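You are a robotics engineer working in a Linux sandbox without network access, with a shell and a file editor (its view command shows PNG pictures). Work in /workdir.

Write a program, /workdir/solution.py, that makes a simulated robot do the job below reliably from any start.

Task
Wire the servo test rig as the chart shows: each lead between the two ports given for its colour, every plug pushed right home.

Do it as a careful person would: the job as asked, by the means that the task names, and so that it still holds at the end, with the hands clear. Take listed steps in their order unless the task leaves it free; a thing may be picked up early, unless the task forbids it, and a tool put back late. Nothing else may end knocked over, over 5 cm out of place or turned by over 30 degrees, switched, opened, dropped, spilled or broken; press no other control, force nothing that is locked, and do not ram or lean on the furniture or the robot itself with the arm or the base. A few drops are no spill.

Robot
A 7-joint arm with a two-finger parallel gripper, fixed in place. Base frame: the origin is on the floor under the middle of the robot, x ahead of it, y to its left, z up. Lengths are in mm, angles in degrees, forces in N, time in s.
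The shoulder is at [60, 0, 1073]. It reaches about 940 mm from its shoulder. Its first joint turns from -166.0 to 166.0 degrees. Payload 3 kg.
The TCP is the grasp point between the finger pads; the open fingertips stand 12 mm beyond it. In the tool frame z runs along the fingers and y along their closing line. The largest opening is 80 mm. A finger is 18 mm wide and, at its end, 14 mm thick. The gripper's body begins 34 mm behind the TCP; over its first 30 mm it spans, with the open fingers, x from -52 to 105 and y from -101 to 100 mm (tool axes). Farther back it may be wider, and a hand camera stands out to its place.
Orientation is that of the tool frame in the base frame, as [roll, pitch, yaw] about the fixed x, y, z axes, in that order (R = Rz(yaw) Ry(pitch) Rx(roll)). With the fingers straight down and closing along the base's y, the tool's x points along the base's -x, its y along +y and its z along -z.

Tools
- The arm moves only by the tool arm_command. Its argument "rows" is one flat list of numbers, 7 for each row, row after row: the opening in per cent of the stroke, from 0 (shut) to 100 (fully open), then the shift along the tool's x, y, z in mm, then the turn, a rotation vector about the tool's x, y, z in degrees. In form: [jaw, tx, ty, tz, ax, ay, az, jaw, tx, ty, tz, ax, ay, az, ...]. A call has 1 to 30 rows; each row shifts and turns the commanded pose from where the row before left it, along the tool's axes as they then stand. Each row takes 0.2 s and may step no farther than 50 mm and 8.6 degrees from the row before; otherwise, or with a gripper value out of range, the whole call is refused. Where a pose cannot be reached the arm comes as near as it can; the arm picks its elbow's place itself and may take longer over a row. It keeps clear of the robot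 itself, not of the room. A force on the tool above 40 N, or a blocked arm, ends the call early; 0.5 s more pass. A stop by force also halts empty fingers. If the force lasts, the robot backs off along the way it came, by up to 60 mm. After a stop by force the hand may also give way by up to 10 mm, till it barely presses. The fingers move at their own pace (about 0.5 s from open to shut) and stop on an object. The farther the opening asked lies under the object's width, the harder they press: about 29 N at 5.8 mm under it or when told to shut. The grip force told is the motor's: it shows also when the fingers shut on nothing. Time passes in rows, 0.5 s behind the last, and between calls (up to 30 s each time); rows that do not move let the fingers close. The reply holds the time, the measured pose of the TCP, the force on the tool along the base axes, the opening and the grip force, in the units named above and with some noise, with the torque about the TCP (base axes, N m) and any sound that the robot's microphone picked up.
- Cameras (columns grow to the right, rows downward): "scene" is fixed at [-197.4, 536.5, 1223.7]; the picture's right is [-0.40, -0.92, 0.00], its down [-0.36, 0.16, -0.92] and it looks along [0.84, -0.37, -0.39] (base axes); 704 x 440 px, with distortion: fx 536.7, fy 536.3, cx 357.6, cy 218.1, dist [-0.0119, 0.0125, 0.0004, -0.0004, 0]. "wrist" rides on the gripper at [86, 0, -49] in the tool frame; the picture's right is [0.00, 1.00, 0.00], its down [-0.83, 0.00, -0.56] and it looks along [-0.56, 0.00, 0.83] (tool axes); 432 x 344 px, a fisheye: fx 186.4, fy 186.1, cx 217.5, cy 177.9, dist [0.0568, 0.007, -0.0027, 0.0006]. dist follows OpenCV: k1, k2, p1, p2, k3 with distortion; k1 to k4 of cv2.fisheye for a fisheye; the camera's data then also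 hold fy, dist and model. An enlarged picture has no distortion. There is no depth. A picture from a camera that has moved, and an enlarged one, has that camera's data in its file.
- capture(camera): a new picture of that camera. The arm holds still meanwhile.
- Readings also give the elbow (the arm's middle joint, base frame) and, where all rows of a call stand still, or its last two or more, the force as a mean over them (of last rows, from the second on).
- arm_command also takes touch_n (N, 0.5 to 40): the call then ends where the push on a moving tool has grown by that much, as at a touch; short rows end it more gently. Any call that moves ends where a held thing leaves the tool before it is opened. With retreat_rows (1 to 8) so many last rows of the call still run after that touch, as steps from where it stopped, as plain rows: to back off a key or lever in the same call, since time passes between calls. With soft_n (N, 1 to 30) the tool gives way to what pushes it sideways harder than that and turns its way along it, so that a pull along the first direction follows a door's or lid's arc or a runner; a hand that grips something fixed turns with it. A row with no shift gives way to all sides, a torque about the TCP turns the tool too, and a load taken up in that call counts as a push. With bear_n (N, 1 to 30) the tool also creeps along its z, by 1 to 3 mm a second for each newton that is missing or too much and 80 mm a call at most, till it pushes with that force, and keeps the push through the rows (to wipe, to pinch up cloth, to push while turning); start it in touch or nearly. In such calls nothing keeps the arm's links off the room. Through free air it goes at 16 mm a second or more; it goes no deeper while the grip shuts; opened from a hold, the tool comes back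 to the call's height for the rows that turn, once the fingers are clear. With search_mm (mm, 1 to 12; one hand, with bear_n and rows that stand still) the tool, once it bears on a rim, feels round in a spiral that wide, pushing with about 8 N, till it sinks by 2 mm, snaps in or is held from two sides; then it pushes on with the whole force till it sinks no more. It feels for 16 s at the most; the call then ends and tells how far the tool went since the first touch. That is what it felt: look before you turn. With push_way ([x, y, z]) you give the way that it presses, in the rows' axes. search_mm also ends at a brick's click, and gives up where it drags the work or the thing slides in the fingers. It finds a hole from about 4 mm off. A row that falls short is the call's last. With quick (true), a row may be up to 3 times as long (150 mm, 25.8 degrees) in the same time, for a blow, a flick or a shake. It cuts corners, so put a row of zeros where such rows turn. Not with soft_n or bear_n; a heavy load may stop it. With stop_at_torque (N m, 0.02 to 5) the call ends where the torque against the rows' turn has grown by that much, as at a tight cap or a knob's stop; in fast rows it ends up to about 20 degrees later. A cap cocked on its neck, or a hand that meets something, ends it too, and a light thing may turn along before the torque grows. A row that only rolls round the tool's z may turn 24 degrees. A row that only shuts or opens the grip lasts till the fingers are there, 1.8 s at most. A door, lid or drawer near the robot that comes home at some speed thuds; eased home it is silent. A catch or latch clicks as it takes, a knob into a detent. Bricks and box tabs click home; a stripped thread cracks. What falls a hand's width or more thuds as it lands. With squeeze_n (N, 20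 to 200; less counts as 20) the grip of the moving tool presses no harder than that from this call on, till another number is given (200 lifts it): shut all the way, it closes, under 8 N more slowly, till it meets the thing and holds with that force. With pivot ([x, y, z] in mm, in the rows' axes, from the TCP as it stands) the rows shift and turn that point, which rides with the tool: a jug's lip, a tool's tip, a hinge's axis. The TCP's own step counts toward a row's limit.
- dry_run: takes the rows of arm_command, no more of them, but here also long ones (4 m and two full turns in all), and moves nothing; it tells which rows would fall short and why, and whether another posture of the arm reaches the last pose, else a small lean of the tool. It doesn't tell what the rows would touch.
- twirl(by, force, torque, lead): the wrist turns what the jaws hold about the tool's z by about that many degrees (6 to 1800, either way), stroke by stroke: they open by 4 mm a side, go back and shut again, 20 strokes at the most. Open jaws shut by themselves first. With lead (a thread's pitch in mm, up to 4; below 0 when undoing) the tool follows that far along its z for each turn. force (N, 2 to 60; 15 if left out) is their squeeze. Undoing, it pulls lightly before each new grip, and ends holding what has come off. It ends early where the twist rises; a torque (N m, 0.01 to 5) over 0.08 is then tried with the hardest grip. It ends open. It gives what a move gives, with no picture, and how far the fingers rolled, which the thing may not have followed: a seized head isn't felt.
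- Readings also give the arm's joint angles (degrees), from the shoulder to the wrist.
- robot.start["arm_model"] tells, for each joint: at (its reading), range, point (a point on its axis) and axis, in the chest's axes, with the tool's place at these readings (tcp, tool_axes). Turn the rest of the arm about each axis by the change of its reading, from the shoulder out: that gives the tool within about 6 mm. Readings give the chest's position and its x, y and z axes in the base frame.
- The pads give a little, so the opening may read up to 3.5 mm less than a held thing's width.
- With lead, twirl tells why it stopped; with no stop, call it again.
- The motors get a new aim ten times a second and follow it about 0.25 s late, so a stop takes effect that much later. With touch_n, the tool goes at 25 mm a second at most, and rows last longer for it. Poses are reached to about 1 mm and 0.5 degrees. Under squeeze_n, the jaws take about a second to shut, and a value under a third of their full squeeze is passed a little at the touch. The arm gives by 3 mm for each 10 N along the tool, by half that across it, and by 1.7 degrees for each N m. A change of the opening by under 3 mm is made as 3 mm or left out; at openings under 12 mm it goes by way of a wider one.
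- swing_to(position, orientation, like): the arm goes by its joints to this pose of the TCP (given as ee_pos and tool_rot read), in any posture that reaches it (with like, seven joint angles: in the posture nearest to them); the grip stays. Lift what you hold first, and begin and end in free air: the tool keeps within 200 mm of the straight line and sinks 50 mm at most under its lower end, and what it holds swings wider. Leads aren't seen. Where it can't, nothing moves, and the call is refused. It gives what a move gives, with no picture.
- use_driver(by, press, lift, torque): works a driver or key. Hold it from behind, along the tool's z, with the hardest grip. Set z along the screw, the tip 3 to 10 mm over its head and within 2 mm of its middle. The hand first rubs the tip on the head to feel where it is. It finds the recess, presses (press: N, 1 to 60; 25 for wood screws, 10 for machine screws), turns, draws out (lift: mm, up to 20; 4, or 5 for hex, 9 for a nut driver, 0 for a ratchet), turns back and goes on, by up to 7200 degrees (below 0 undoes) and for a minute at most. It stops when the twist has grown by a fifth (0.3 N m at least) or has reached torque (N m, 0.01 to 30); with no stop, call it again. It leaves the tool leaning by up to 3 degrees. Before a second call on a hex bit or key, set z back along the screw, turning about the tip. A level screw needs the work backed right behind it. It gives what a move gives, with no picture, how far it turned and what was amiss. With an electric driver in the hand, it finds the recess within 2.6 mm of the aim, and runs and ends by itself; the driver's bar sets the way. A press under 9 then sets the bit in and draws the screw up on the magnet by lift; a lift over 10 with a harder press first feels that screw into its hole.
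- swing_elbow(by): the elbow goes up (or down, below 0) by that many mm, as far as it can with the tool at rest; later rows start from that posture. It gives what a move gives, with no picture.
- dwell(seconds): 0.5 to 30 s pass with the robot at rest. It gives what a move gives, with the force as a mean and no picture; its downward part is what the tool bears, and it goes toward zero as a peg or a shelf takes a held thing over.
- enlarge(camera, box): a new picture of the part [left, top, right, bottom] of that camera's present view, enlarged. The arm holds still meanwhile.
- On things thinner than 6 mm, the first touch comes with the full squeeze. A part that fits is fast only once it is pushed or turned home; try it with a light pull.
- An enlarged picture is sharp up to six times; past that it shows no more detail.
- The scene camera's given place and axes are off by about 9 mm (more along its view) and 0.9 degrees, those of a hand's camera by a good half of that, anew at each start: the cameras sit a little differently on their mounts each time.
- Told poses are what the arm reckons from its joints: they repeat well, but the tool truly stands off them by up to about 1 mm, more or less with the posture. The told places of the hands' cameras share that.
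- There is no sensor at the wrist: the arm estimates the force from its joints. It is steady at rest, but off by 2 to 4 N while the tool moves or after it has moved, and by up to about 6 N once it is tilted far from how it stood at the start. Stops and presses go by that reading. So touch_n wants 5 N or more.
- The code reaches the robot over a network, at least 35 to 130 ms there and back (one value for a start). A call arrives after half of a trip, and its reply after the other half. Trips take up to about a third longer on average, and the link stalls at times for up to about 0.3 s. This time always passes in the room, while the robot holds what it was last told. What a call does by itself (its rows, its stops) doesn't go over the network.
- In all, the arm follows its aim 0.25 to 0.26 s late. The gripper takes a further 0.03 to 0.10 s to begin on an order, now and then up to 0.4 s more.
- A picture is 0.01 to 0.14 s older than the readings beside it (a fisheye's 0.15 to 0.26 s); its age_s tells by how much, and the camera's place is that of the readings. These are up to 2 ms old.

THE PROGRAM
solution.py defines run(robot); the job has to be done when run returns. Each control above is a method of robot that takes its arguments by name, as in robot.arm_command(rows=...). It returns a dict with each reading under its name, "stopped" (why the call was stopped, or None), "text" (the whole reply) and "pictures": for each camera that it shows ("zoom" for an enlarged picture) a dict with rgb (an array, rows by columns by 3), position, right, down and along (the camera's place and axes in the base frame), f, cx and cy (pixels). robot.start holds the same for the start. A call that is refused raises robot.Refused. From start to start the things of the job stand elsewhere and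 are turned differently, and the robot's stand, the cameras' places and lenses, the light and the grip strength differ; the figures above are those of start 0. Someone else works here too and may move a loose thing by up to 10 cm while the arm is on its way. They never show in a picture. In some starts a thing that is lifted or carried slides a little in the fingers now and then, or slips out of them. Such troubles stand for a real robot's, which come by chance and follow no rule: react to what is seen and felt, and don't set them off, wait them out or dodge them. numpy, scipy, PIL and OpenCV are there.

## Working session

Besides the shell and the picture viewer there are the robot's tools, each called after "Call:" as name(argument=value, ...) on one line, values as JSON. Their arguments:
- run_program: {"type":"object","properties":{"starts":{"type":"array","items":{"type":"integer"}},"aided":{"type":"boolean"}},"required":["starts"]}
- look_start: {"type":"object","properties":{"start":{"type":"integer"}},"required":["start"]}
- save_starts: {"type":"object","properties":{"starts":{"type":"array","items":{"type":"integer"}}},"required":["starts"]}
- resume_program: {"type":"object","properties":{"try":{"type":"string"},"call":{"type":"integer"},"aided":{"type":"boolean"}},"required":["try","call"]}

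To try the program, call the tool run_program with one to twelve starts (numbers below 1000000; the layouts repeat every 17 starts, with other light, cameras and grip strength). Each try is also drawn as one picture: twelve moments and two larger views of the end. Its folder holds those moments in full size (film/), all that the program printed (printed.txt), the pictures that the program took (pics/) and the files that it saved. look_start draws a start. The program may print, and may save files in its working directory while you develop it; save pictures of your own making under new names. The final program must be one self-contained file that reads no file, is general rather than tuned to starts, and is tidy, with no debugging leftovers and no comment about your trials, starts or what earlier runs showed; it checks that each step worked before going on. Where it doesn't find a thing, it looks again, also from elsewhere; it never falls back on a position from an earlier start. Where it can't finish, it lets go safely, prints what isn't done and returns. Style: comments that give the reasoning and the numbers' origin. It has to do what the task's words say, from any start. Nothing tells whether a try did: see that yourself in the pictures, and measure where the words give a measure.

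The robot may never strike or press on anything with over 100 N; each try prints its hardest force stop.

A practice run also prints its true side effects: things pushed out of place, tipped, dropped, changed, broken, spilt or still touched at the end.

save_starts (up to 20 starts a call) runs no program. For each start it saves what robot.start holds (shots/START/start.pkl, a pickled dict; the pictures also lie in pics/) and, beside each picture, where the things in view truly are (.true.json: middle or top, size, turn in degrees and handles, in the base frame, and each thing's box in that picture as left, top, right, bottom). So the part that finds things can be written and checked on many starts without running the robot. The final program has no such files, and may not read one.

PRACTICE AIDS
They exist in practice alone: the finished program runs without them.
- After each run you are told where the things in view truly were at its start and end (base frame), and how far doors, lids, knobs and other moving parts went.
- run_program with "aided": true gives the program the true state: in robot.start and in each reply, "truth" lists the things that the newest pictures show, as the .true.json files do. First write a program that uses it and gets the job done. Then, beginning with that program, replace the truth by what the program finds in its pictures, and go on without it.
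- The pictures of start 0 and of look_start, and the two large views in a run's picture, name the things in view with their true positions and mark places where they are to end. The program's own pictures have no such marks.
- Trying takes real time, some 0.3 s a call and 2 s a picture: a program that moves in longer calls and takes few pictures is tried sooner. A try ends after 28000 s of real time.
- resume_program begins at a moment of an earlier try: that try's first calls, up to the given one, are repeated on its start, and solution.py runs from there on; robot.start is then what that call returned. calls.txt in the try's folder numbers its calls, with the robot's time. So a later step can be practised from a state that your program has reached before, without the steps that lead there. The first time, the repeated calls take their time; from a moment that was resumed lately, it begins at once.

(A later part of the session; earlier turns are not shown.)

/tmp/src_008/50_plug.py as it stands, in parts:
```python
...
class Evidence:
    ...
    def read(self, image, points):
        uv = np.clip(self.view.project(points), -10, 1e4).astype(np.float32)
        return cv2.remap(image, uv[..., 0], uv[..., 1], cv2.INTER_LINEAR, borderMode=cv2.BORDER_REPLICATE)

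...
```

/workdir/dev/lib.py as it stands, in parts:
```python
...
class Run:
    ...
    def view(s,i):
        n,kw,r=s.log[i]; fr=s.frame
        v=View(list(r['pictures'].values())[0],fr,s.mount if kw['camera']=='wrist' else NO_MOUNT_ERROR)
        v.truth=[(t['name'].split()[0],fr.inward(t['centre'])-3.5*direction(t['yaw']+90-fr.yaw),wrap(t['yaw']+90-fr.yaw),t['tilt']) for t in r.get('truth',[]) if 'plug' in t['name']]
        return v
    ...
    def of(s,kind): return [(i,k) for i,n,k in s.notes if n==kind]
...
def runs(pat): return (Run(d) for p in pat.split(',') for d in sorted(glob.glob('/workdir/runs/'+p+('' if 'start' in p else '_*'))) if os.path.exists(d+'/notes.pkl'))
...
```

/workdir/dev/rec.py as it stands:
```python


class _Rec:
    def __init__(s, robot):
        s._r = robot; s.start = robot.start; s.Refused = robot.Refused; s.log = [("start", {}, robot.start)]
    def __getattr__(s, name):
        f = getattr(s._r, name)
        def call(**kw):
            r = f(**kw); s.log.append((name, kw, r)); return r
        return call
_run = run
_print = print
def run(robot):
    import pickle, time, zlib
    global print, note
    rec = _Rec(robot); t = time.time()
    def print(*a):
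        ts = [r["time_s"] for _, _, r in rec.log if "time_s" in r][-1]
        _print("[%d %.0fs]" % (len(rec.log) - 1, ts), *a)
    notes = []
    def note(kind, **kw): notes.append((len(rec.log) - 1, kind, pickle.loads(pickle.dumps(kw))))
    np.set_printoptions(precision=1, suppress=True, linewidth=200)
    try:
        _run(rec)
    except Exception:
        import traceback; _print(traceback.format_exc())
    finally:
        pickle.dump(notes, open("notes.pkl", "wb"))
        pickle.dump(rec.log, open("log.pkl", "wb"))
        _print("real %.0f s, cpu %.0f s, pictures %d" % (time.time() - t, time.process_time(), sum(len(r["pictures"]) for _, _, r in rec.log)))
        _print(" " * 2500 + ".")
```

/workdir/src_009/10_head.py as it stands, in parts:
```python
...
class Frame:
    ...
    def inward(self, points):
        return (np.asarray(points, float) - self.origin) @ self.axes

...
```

```bash
cd /workdir; cat > dev/b.sh <<'EOF'
python3 /workdir/dev/brief.py $1 | sed -E 's/ \|straighten \[[^]]*\]!//g; s/ back [0-9]+//g' | grep -E "^##|OUT|TOUCH|LIMIT|LIFT|!" | cut -c1-${2:-380}
EOF
sh dev/b.sh 016
```

```text
## 016_start26 918s red whi blu gre bla yel che DONE
## 016_start31 1025s blu yel whi gre red bla che DONE
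157 white [4] |163 -4 0 [-168 1 17 -35 5] c0.8 |10.9 |e-1.0 |s[-11.7 -2 4.7] NOSNAP sank |b[-11.5 -2 5] NOSNAP |s[-11 -0.5 5.9] NOSNAP sank |b[-10.7 -0.5 5.9] NOSNAP |laid [-285 115 70 0 0.3]!
191 white [4] |197 -4 0 [-274 120 23 -27 -20] c1.5 |15.1! |e7.4 |b[-2.3 0.2 -0.7]
## 016_start33 894s whi blu yel gre red bla che DONE
## 016_start35 1058s yel whi gre red blu bla che DONE
202 red [1, 2] |214 -17 45 [-67 136 19 -38 20] c34.3 NOTFINAL |0.0!
224 red [1, 2] |236 -7 45 [-54 118 19 -26 20] c20.5 sweep |248 -7 45 [-61 158 15 -18 5] c5.8 |2.8! |laid [-195 215 70 0 7.6]!
403 black [0] |409 -1 0 [-176 244 14 67 0] c0.2 |down [-0.2 0.2 -0.4] [-0.7 0.8 -0.3] LIMIT40 |11.4 |e0.4 |s[-1 0.2 -2]
## 016_start36 912s yel whi gre red bla blu che DONE
## 016_start38 1062s blu yel gre red bla whi che DONE
72 yellow [6, 11] |78 -30 0 [-150 97 14 -25 0] c8.5 sweep NOTFINAL |84 16 -25 [-108 61 18 -38 -14] c8.9 NOTFINAL |96 -30 0 [-158 74 16 -13 20] c17.9 NOTFINAL |4.8! |laid [-240 -25 70 -0 1.3]!
208 green [9] |214 -17 0 [-270 -181 16 27 0] c6.6 NOTFINAL |11.2 |laid [-260 -220 70 -0 -0.1]!
## 016_start40 1141s red yel whi gre bla blu che DONE
74 yellow [6, 11] |80 16 -12 [-141 16 19 -107 -20] c8.3 NOTFINAL |86 16 25 [-112 24 18 -48 -7] c8.8 NOTFINAL |92 -4 0 [-137 114 18 101 10] c1.5 |104 16 -12 [-141 18 18 -107 -14] c8.5 NOTFINAL |3.1! |laid [-240 55 70 -0 9.2]!
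195 white [3, 4] |201 2 45 [-151 -179 14 43 0] c6.7 |207 -4 0 [-150 -141 14 -1 0] c2.1 sweep |11.1 |LIFT False 11.1 [5.7 -0.7 -0.9] |slacken True [-62.4 -143.5 89.9] [0.5 2.1 -1] 11.1! |l4 [-140 110] |e-1.6 |s[-1.1 -0.5 1.8]
312 green [9] |318 -10 0 [-216 -167 14 -8 0] c0.4 |0.0!
384 black [0] |390 2 0 [-164 243 15 66 0] c0.4 |14.8! |e9.7 |b[0.7 -0.6 0.8]
## 016_start41 934s yel gre red whi bla blu che DONE
333 blue [7] |339 -4 0 [-188 -60 14 68 0] c0.0 |11.0 |e9.1 |b[-3.2 -0 -1.4] NOSNAP LIMIT |s[-0.9 -0.4 -0.9]
## 016_start42 915s red whi gre bla blu yel che DONE
## 016_start45 1312s bla whi blu yel gre red che yel che DONE
205 yellow [11] |211 -10 0 [-220 -194 16 4 -7] c1.1 |11.2 |e-7.6 |s[6.7 0.8 -6.3] NOSNAP sank |b[7 0.5 -7.8] NOSNAP LIMIT |s[6.8 7.8 0.9] NOSNAP |b[7.2 4.6 0.5] NOSNAP |laid [-190 -260 70 0 -1.3]!
233 yellow [11] |239 -4 0 [-162 -250 21 31 20] c5.1 NOTFINAL |15.5! |laid [-190 -255 70 -0 -6.1]!
253 yellow [11] |259 -4 0 [-193 -254 18 6 0] c5.2 NOTFINAL |15.8! |laid [-190 -255 70 -0 -15]!
273 yellow [11] |279 -7 0 [-200 -255 20 -1 20] c5.3 NOTFINAL |15.5! |laid [-190.1 -255.2 88.5 -0.2 -6.1] stopped in row 7: the held thing left the tool; the commanded pose is now the measured one!
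298 yellow [11] |304 9 0 [-126 -193 24 62 0] c6.0 NOTFINAL |316 9 0 [-126 -192 24 62 0] c6.0 NOTFINAL |15.8! |laid [-171.2 -203.2 164.2 19.9 -10.2] TOUCH!
327 yellow [11] |333 -10 0 [-190 -210 18 17 20] c7.5 sweep NOTFINAL |down [0.2 -1.3 9.7] [0.1 1.3 -0.2] TOUCH
449 check |OUT 11 None |REPLUG 6! |regrip 11.2! |pulled True [-77.8 -55.1 50.2] [4.2 -0.2 -1] 11.2! |l6 [-150 -280] |e10.3 |b[-0.3 -0.2 0.1]
494 yellow [11] |500 -4 0 [-234 -222 15 35 5] c0.1 |14.5! |e10.4 |b[0.7 -0.2 -1.6]
## 016_start49 1383s whi gre red bla blu yel che DONE
126 red [1, 2] |132 16 -45 [-87 151 14 -5 0] c9.4 NOTFINAL |138 16 12 [-107 173 16 75 15] c7.4 NOTFINAL |144 -4 0 [-129 122 14 45 0] c0.0 |2.9! |laid [-210 130 70 0 -0.3]!
184 red [1] |190 2 12 [-203 228 14 102 0] c1.2 |15.1! |e-2.9 |s[1.5 -0.3 -1.7]
311 yellow [6, 11] |317 -1 -45 [-60 254 15 -12 5] c6.5 sweep |323 -7 -45 [-81 259 15 10 5] c5.5 sweep |329 -4 0 [-131 194 14 38 0] c3.4 sweep |341 -42 12 [-94 232 15 44 -7] c11.3 sweep NOTFINAL |4.9! |laid [-154.5 186.8 119.2 27.1 -0.3] TOUCH! |caught [-151.9 187.9 117.1] [7.5 -0.2 -7]! |slacken True [-65.4 185.2 88.4] [-0.8 -0.6 -1.6] 19.7!
365 yellow [6, 11] |371 -7 -12 [-72 216 14 1 0] c2.2 |377 -10 -45 [-84 226 14 -12 0] c5.6 sweep |383 -4 0 [-142 183 19 37 10] c4.5 sweep |389 -4 0 [-186 139 16 38 0] c4.5 sweep |down [0.4 -0.2 10.7] [-3.5 -0.8 0.6] TOUCH
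404 yellow [6, 11] |410 16 -25 [-52 224 16 -10 20] c10.7 sweep NOTFINAL |416 -7 0 [-146 175 15 38 5] c3.8 sweep |422 -7 -45 [-71 218 17 -29 5] c9.1 sweep |428 -10 0 [-171 152 14 -132 0] c5.2 sweep |3.5! |LIFT False 3.5 [5.7 4 -4.2] |slacken True [-64.7 184.3 88.1] [-0.9 -0.5 -3.2] 4.1! |laid [-240 275 70 -0 3.2]!
453 yellow [6, 11] |459 -10 25 [-173 230 16 -24 0] c14.2 |465 -4 0 [-182 216 16 -57 0] c12.8 |471 -4 0 [-259 277 14 -171 0] c0.0 |3.5! |laid [-255 235 70 0 2.5]!
## 016_start63 924s red blu yel whi gre bla che DONE
174 white [3, 4] |180 -4 0 [-138 -135 14 -23 0] c0.0 |11.0 |hoist failed [-145.5 -126.2 180.9] [5.4 1.2 -7.7] 11.0 TOUCH! |slacken True [-62.8 -116.4 90.5] [-0.1 0.4 -0.5] 11.0! |l3 [-140 30] |e0.8 |s[1.5 1.5 -0.6]
```

```bash
cd /workdir && python3 - <<'EOF'
import sys,re; sys.path.insert(0,'/workdir/dev')
from lib import *
zs=[]
for r in runs('016,015'):
    zs.append((round(r.frame.origin[2]-740,1),round(r.log[0][2]['chest position'][2]-1073,1)))
    for i,(n,kw,x) in enumerate(r.log):
        if x.get('stopped') and 'limit' in x['stopped']: print(r.name,i,zs[-1],r.frame.inward(x['ee_pos']),x['opening'],[k for k in kw if k!='rows'],x['stopped'][40:230])
print([float(z[0]) for z in zs],{z[1] for z in zs})
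EOF
python3 dev/sins.py 016_start45:211,239 016_start49:144,471 016_start40:92,318 | cut -c1-120
```

```text
016/35 218 (np.float64(-1.4), 0.0) [-66.7 137.2  21.3] 0.0 [] passed its limit at 40 N (the readings are from after the stop); the commanded pose is now the measured one
016/35 264 (np.float64(-1.4), 0.0) [-60.9 157.5  17.6] 2.8 [] passed its limit at 40 N (the readings are from after the stop); the commanded pose is now the measured one
016/35 412 (np.float64(-1.4), 0.0) [-176.3  243.8   13.6] 21.6 ['touch_n'] passed its limit at 40 N (the readings are from after the stop); the commanded pose is now the measured one
016/41 348 (np.float64(-0.7), 0.0) [-21.7 -89.   49.3] 11.0 ['bear_n', 'push_way'] passed its limit at 40 N (the readings are from after the stop); the commanded pose is now the measured one
016/45 221 (np.float64(-0.1), 0.1) [ -16.7 -268.5   42.3] 11.2 ['bear_n', 'push_way'] passed its limit at 41 N (the readings are from after the stop); the commanded pose is now the measured one
015/28 591 (np.float64(-0.9), 0.0) [ -19.6 -270.6   51.1] 11.1 ['bear_n', 'push_way'] passed its limit at 40 N (the readings are from after the stop); the commanded pose is now the measured one
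[0.8, 0.1, -0.5, -1.4, 0.4, -0.8, -0.8, -0.7, -0.1, -0.1, -0.6, 0.3, 0.2, -0.4, -0.9, -0.4, 0.1, -0.4, -0.3, -0.1, -0.9, -1.1, 0.8, 0.5] {-0.2, 0.0, 0.1, 0.2, -0.1}
016_start45 211 yellow [-210.7 -193.4    7.7    3.8   -5.7   -0.5] [] {'blue': 90, 'own': 28}
016_start45 239 yellow [-155.9 -246.6   14.    31.5   26.1    1.2] [] {'blue': 74, 'own': 76}
016_start49 144 red [-126.3  124.7    5.3   45.1    0.3   -1.2] [('red', array([-99.5, 141.1,   5.9,  39.6,   0.4,  -1. 
016_start49 471 yellow [-262.7  276.5    7.8 -170.7   -2.5  -13.1] [('yellow', array([-198.8,  253.3,    9.1,  -50.6,   
016_start40 92 yellow [-138.1  119.3    9.3  101.1    0.8   -2.6] [('yellow', array([-131. ,   61.4,    8.9,  -85.9,    
016_start40 318 green [-206.5 -168.7    6.7   -8.3   -0.6   -0.1] [] {'yellow': 101, 'black': 4, 'own': 16}
```

View /workdir/v/a.png

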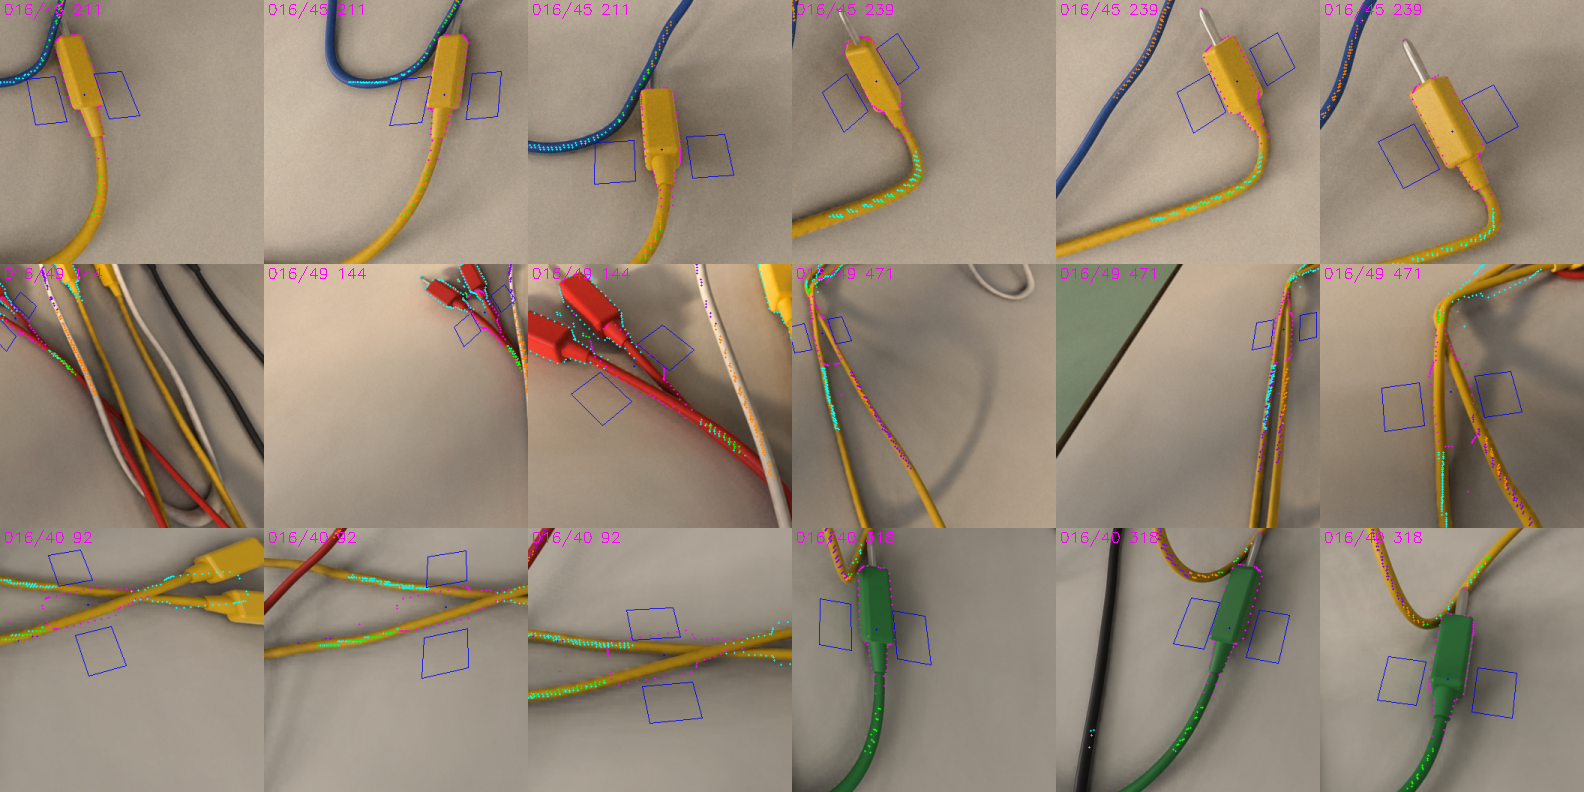

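```bash
cd /workdir && python3 - <<'EOF'
import sys,re; sys.path.insert(0,'/workdir/dev')
from lib import *
r=Run('016_start40')
for i in range(316,332):
    if r.log[i][0]=='enlarge': print(i,[(t[1],round(t[2])) for t in r.view(i).truth if t[0]=='green' and t[1][2]<38])
Z=[];A={}
import subprocess
for r in runs('016,015,009'):
    zz=[float(m.split()[2]) for m in re.findall(r'(?:bear|search) \[([^\]]*)\].*snap',open(r.d+'/printed.txt').read())]
    Z.append((r.frame.origin[2]-740,np.median(zz)))
Z=np.array(Z); print(np.polyfit(Z[:,0],Z[:,1],1),Z.std(0).round(2).tolist(),Z.sum(1).std().round(2),Z.sum(1).mean().round(2))
for r in runs('016,015,009'):
    G=[(i,k['grasp']) for i,k in r.of('inspect') if k['grasp']]
    L=open(r.d+'/printed.txt').read().split('=====')
    for blk in L:
        m=re.search(r'\[(\d+) \d+s\] shut (\S+)',blk)
        if not m: continue
        i=int(m.group(1)); p=r.frame.inward(r.log[i][2]['ee_pos']); g=min((g for j,g in G if i-60<j<i),key=lambda g:np.linalg.norm(g['hand'][:3]-p))
        e=re.search(r'entered (\S+)',blk)
        A.setdefault(g['along'],[]).append((float(m.group(2)),float(e.group(1)) if e else np.nan,'snap' in blk))
for a in sorted(A):
    x=np.array(A[a]); print(a,len(x),'snap',int(x[:,2].sum()),'empty',int((x[:,0]<1.5).sum()),'clean entry',int((x[:,1]>7).sum()),x[:,1][~np.isnan(x[:,1])] if a in(-10,) else '')
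EOF
```

```text
316 [(array([-200.4, -171. ,    6.8]), 156)]
318 [(array([-200.4, -171. ,    6.8]), 156)]
326 [(array([-225.1, -216.8,    7.8]), -122)]
328 [(array([-225.1, -216.8,    7.8]), -122)]
330 [(array([-225.1, -216.8,    7.8]), -122)]
[-0.1 -0.3] [0.67, 0.39] 0.69 -0.48
-42 2 snap 0 empty 0 clean entry 0 
-30 3 snap 0 empty 0 clean entry 0 
-17 6 snap 0 empty 2 clean entry 0 
-10 38 snap 29 empty 2 clean entry 12 [-4.  -1.7 -3.2 -6.   8.  -2.9 -1.4  3.7  7.7 -7.6  7.4  7.6  9.   7.8  7.  -0.2 10.4  7.3 -1.  -9.2  6.   9.5 -6.6 -0.6 -5.5 -1.4  8.6  1.9  7.  10.   7.3 -3.6  0.2]
-7 22 snap 14 empty 0 clean entry 6 
-4 397 snap 361 empty 1 clean entry 248 
-1 12 snap 10 empty 0 clean entry 4 
2 15 snap 10 empty 0 clean entry 5 
9 1 snap 0 empty 0 clean entry 0 
16 2 snap 0 empty 1 clean entry 0 
```

```bash
cd /workdir && wc -l src/*.py dev/rec.py && cat src/10_head.py src/20_view.py src/30_arm.py
```

```text
   91 src/10_head.py
   67 src/20_view.py
  189 src/30_arm.py
  153 src/40_rig.py
   41 src/45_chart.py
  241 src/50_plug.py
   48 src/60_clutter.py
  236 src/70_grasp.py
  424 src/80_job.py
   31 dev/rec.py
 1521 total
"""Wire the servo test rig as its chart shows.

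The program finds the rig, calibrates the hand camera on the row of sockets,
reads the chart, and then takes the plugs one by one from above by their
square bodies and pushes each into its socket till it snaps home.

Nearly everything is worked out in the rig's frame: the origin is on the table
under the middle of the socket row, x points into the rig's face (so the leads
lie at x < 0), y to the left and z up. Units are mm, degrees, N and s.
"""
import itertools

import cv2
import numpy as np
from scipy import ndimage
from scipy.optimize import least_squares
from scipy.spatial.transform import Rotation

# The rig, as measured by triangulation. Sockets are listed from left to right.
PORT_NAMES = ("SUPPLY -", "SUPPLY +", "METER A", "METER COM", "IN +", "IN -",
              "OUT S", "OUT +", "OUT -", "SERVO -", "SERVO +", "SERVO S")
PORT_RINGS = ("black", "red", "red", "black", "red", "black",
              "yellow", "red", "black", "black", "red", "yellow")
PORT_Y = 269.0 - np.array([0, 38, 127, 165, 236, 270, 324, 358, 392, 466, 502, 538])
PORT_Z = 43.0
PORTS = np.c_[np.zeros(12), PORT_Y, np.full(12, PORT_Z)]
RING_RADIUS = 8.5
BOX_TOP = 78.0
RIG_HALF_LENGTH = 322.0
BLUE_TOP = np.array([50.0, -46.0])       # middle of the pulse box's lid, 205 x 100
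YELLOW_TOP = np.array([50.0, 123.0])     # middle of the meter's lid, 100 x 100

COLOURS = ("red", "yellow", "green", "blue", "black", "white")

# The hand, from the robot's data sheet.
STROKE = 80.0
FINGERTIP = 12.0                         # fingertips beyond the TCP
SHOULDER_HEIGHT = 333.0                  # over the arm's foot, which is level with the table


class GiveUp(Exception):
    """The job cannot go on; the message says why."""


def unit(v):
    return v / np.linalg.norm(v, axis=-1, keepdims=True)


def wrap(angle):
    return (angle + 180.0) % 360.0 - 180.0


def turn(axes, angles):
    return Rotation.from_euler(axes, angles, degrees=True).as_matrix()


def direction(heading):
    return np.array([np.cos(np.radians(heading)), np.sin(np.radians(heading)), 0.0])


def bearing(v):
    return np.degrees(np.arctan2(v[1], v[0]))


def disc(diameter):
    size = int(round(diameter)) | 1
    return cv2.getStructuringElement(cv2.MORPH_ELLIPSE, (size, size))


def level_grid(xs, ys, z):
    """Points of a level plane; rows run along x and columns along y."""
    x, y = np.meshgrid(xs, ys, indexing="ij")
    return np.dstack([x, y, np.full(x.shape, float(z))])


class Frame:
    """An upright frame, given by its origin and yaw in the base frame."""

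    def __init__(self, origin=(0.0, 0.0, 0.0), yaw=0.0):
        self.origin, self.yaw, self.axes = np.array(origin, float), yaw, turn("z", yaw)

    def inward(self, points):
        return (np.asarray(points, float) - self.origin) @ self.axes

    def outward(self, points):
        return np.asarray(points, float) @ self.axes.T + self.origin

    def moved(self, shift, yaw):
        return Frame(self.outward(shift), self.yaw + yaw)


# ---------------------------------------------------------------- pictures

NO_MOUNT_ERROR = np.zeros(7)


class View:
    """A picture with its camera, placed in a frame.

    `mount` corrects the told camera: a shift (mm) and a turn (degrees) in the
    camera's own axes, and a change of focal length (per cent).
    """

    def __init__(self, picture, frame, mount=NO_MOUNT_ERROR):
        self.picture, self.rgb = picture, picture["rgb"]
        u, _, vt = np.linalg.svd(np.array([picture[k] for k in ("right", "down", "along")], float).T)
        axes = frame.axes.T @ u @ vt
        self.place = frame.inward(picture["position"]) + axes @ mount[:3]
        self.axes = axes @ Rotation.from_rotvec(mount[3:6], degrees=True).as_matrix()
        self.focal = np.array([picture["f"], picture.get("fy", picture["f"])]) * (1 + mount[6] / 100)
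        self.centre = np.array([picture["cx"], picture["cy"]])

    def project(self, points):
        """Pixels of points; those behind the camera fall far outside the picture."""
        q = (np.asarray(points, float) - self.place) @ self.axes
        xy = q[..., :2] / np.maximum(q[..., 2:], 1e-3)
        model, k = self.picture.get("model"), self.picture.get("dist")
        if model is not None:
            r = np.maximum(np.linalg.norm(xy, axis=-1, keepdims=True), 1e-9)
            if model == "fisheye":
                t = np.arctan(r)
                xy = xy * t / r * np.polyval([k[3], k[2], k[1], k[0], 1.0], t * t)
            else:
                xy = xy * np.polyval([k[1], k[0], 1.0], np.minimum(r * r, 1.5))
        return np.where(q[..., 2:] > 1.0, xy * self.focal + self.centre, -1e4)

    def shows(self, points, margin=1.0):
        uv = self.project(points)
        size = np.array(self.rgb.shape[1::-1])
        return np.all((uv >= margin) & (uv <= size - 1 - margin), axis=-1)

    def sample(self, points, image=None):
        """The picture's values, or those of an image made from it, at a two-dimensional array of points."""
        uv = np.clip(self.project(points), -10, 1e4).astype(np.float32)
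        return cv2.remap(self.rgb.astype(np.float32) if image is None else image, uv, None,
                         cv2.INTER_LINEAR, borderMode=cv2.BORDER_REPLICATE)

    def white(self):
        """The picture's colour cast: table, panels and walls are all near grey."""
        rgb = self.rgb[::3, ::3].reshape(-1, 3).astype(float)
        top = rgb.max(1)
        grey = rgb[(rgb.min(1) > 0.62 * top) & (top > 40) & (top < 250)]
        if len(grey) < 50:
            return np.ones(3)
        return np.median(grey / grey.mean(1, keepdims=True), axis=0)


# Hue (degrees), its tolerance, and the least saturation of each plastic.
HUES = {"red": (2, 18, 0.42), "yellow": (50, 15, 0.42), "green": (135, 32, 0.36), "blue": (218, 22, 0.38)}


def colour_masks(rgb, white):
    """Where an array of colours shows each of the four bright plastics."""
    hsv = cv2.cvtColor((rgb / white / 255).astype(np.float32), cv2.COLOR_RGB2HSV)
    return {name: (np.abs(wrap(hsv[..., 0] - hue)) < spread) & (hsv[..., 1] > least) & (hsv[..., 2] > 0.07)
            for name, (hue, spread, least) in HUES.items()}


# --------------------------------------------------------------------- arm

ROW_TIME = 0.2
ROW_TURN = 8.0                           # a row may turn 8.6 degrees
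ROWS_PER_CALL = 30
# From the arm's model: the wrist's centre lies 207 behind the TCP and 88 beside the
# tool's axis. It is 212 from the shoulder with the elbow folded, and 719 with it straight.
WRIST_BACK, WRIST_ASIDE = 207.0, 88.0
LEAST_STRETCH, MOST_STRETCH = 225.0, 702.0


def pose(place, heading=0.0, tilt=0.0):
    """A hand pose. The fingers point down and close across `heading`, with the
    camera behind them; `tilt` leans the hand back, toward the camera's side."""
    return np.array([*place, heading, tilt], float)


def tool_axes(hand):
    return turn("ZY", [hand[3], 180.0 - hand[4]])


class Arm:
    """Moves, readings and pictures, all in one working frame."""

    def __init__(self, robot):
        self.robot = robot
        self.frame, self.mount = Frame(), NO_MOUNT_ERROR
        self.reply = robot.start
        self.gap = robot.start["opening"]
        self.shoulder_in_base = np.add(robot.start["chest position"], robot.start["arm_model"]["point"][0])
        self.aim = self.measured()
        self.lens = robot.start["pictures"]["wrist"]
        camera = View(self.lens, self.frame)
        self.camera_place = (camera.place - self.place) @ self.axes
        self.camera_axes = self.axes.T @ camera.axes

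    def measured(self):
        return np.array(self.reply["ee_pos"], float), turn("xyz", self.reply["tool_rot"])

    @property
    def place(self):
        return self.frame.inward(self.reply["ee_pos"])

    @property
    def axes(self):
        return self.frame.axes.T @ self.measured()[1]

    @property
    def force(self):
        return np.array(self.reply.get("mean force", self.reply["force"])) @ self.frame.axes

    @property
    def opening(self):
        return self.reply["opening"]

    @property
    def twist(self):
        """The third joint's angle. As the elbow wanders, this joint and the first
        wind up against each other, till one of them runs out of range."""
        return abs(self.reply["joint angles"][2])

    @property
    def shoulder(self):
        return self.frame.inward(self.shoulder_in_base)

    @property
    def hand(self):
        """The commanded pose."""
        place, axes = self.frame.inward(self.aim[0]), self.frame.axes.T @ self.aim[1]
        tilt = np.degrees(np.arctan2(-axes[2, 0], -axes[2, 2]))
        return pose(place, self.unwound(place, bearing(axes[:, 1]) - 90.0), tilt)

    def unwound(self, place, heading):
        """The heading counted so that the last joint (-209 to 119, so centred
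        45 degrees off the line from the shoulder) gets there inside its range."""
        middle = bearing(place - self.shoulder) + 45.0
        return middle + wrap(heading - middle)

    def stretch(self, hand):
        """How far the wrist's centre is from the shoulder in this pose."""
        along = tool_axes(hand)[:, 2]
        to_wrist = hand[:3] - WRIST_BACK * along - self.shoulder
        return np.hypot(to_wrist @ along, np.linalg.norm(np.cross(to_wrist, along)) - WRIST_ASIDE)

    def viewpoint(self, camera, heading=0.0, tilt=0.0):
        """The hand pose that puts the camera at this place, or as near as the arm reaches."""
        hand = pose(camera, heading, tilt)
        hand[:3] -= tool_axes(hand) @ self.camera_place
        return self.in_reach(hand)

    def reaches(self, hand):
        return LEAST_STRETCH < self.stretch(hand) < MOST_STRETCH

    def in_reach(self, hand):
        """The pose, moved toward the shoulder or away from it if it cannot be reached."""
        outward = np.r_[direction(bearing(hand[:3] - self.shoulder)), 0, 0]
        moved = (hand + side * step * outward for step in range(0, 400, 3) for side in (1, -1))
        return next(filter(self.reaches, moved), hand)

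    def send(self, rows, **options):
        """Runs rows; false if they were stopped."""
        for first in range(0, len(rows), ROWS_PER_CALL):
            part = np.array(rows[first:first + ROWS_PER_CALL], float)
            self.reply = self.robot.arm_command(rows=part.ravel().tolist(), **options)
            way = [self.aim]
            for row in part:
                place, axes = way[-1]
                way += [(place + axes @ step[1:4], axes @ Rotation.from_rotvec(step[4:], degrees=True).as_matrix())
                        for step in np.linspace(0, 1, 41)[1:, None] * row]
            # The next rows count from the end of these; after a touch, from as far along
            # them as the tool got; after other stops and presses, from where the tool is.
            place, axes = self.measured()
            if "on the row's line" in self.reply["text"]:
                self.aim = min(way, key=lambda w: np.sum((w[0] - place) ** 2) + 1e3 * np.sum((w[1] - axes) ** 2))
            elif self.reply["stopped"] or "bear_n" in options or "commanded pose" in self.reply["text"]:
                self.aim = place, axes
            else:
                self.aim = way[-1]
            if self.reply["stopped"]:
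                return False
        return True

    def still(self, count):
        return [[100.0 * self.gap / STROKE, 0, 0, 0, 0, 0, 0]] * count

    def go(self, *hands, speed=200.0, gap=None, settle=0, **options):
        """Goes through the poses on straight lines; true if it got to the last."""
        if gap is not None:
            self.gap = gap
        rows, last = [], self.hand
        place, axes = last[:3], self.frame.axes.T @ self.aim[1]
        for hand in hands:
            hand = pose(hand[:3], self.unwound(hand[:3], hand[3]), hand[4])
            steps = max(np.linalg.norm(hand[:3] - last[:3]) / (speed * ROW_TIME),
                        (np.linalg.norm(hand[3:] - last[3:]) + abs(np.degrees(axes[2, 1]))) / ROW_TURN, 1)
            for between in np.linspace(last, hand, int(np.ceil(steps)) + 1)[1:]:
                next_axes = tool_axes(between)
                spin = Rotation.from_matrix(axes.T @ next_axes).as_rotvec(degrees=True)
                rows.append([100.0 * self.gap / STROKE, *((between[:3] - place) @ axes), *spin])
                place, axes = between[:3], next_axes
            last = hand
        return self.send(rows + self.still(settle), **options) and np.linalg.norm(self.place - place) < 6.0

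    def rest_at(self, *hands, **options):
        """Goes to a pose in free air and comes to rest. There the tool stands within a
        millimetre of its aim, which puts right what a press has left unknown of it."""
        arrived = self.go(*hands, settle=3, **options)
        place, axes = self.measured()
        miss = Rotation.from_matrix(self.aim[1].T @ axes).as_rotvec(degrees=True)
        trust = 1.0 if np.linalg.norm(place - self.aim[0]) > 2.5 or np.linalg.norm(miss) > 1.0 else 0.3
        self.aim = (self.aim[0] + trust * (place - self.aim[0]),
                    self.aim[1] @ Rotation.from_rotvec(trust * miss, degrees=True).as_matrix())
        return arrived

    def straighten(self):
        """Brings the arm back into one upright plane, the hand staying where it is."""
        place, axes = self.aim
        azimuth = bearing(place - self.shoulder_in_base)
        like = [azimuth, 0, 0, 130, 0, 60, wrap(azimuth - self.frame.yaw - self.hand[3])]
        try:
            self.reply = self.robot.swing_to(position=place.tolist(), like=np.array(like).tolist(),
                                             orientation=Rotation.from_matrix(axes).as_euler("xyz", True).tolist())
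        except self.robot.Refused:
            return                       # nothing has moved, and the old posture may still serve
        if self.reply["stopped"]:
            self.aim = self.measured()

    def grip(self, gap):
        self.gap = gap
        return self.send(self.still(1))

    def capture(self, camera="wrist"):
        picture = self.robot.capture(camera=camera)["pictures"][camera]
        return View(picture, self.frame, self.mount if camera == "wrist" else NO_MOUNT_ERROR)

    def zoom(self, points):
        """An enlarged picture from the hand camera that takes in these points."""
        axes = self.axes @ self.camera_axes
        lens = dict(self.lens, position=self.place + self.axes @ self.camera_place,
                    right=axes[:, 0], down=axes[:, 1], along=axes[:, 2])
        uv = View(lens, Frame(), self.mount).project(np.reshape(points, (-1, 3)))
        size = np.array(self.lens["rgb"].shape[1::-1])
        # A box under a sixth of the picture's width would show no more detail.
        half = np.clip((uv.max(0) - uv.min(0)) / 2, size[0] / 12, size / 2)
        middle = np.clip((uv.max(0) + uv.min(0)) / 2, half, size - half)
        box = np.round([*(middle - half), *(middle + half)]).astype(int).tolist()
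        return View(self.robot.enlarge(camera="wrist", box=box)["pictures"]["zoom"], self.frame, self.mount)
```

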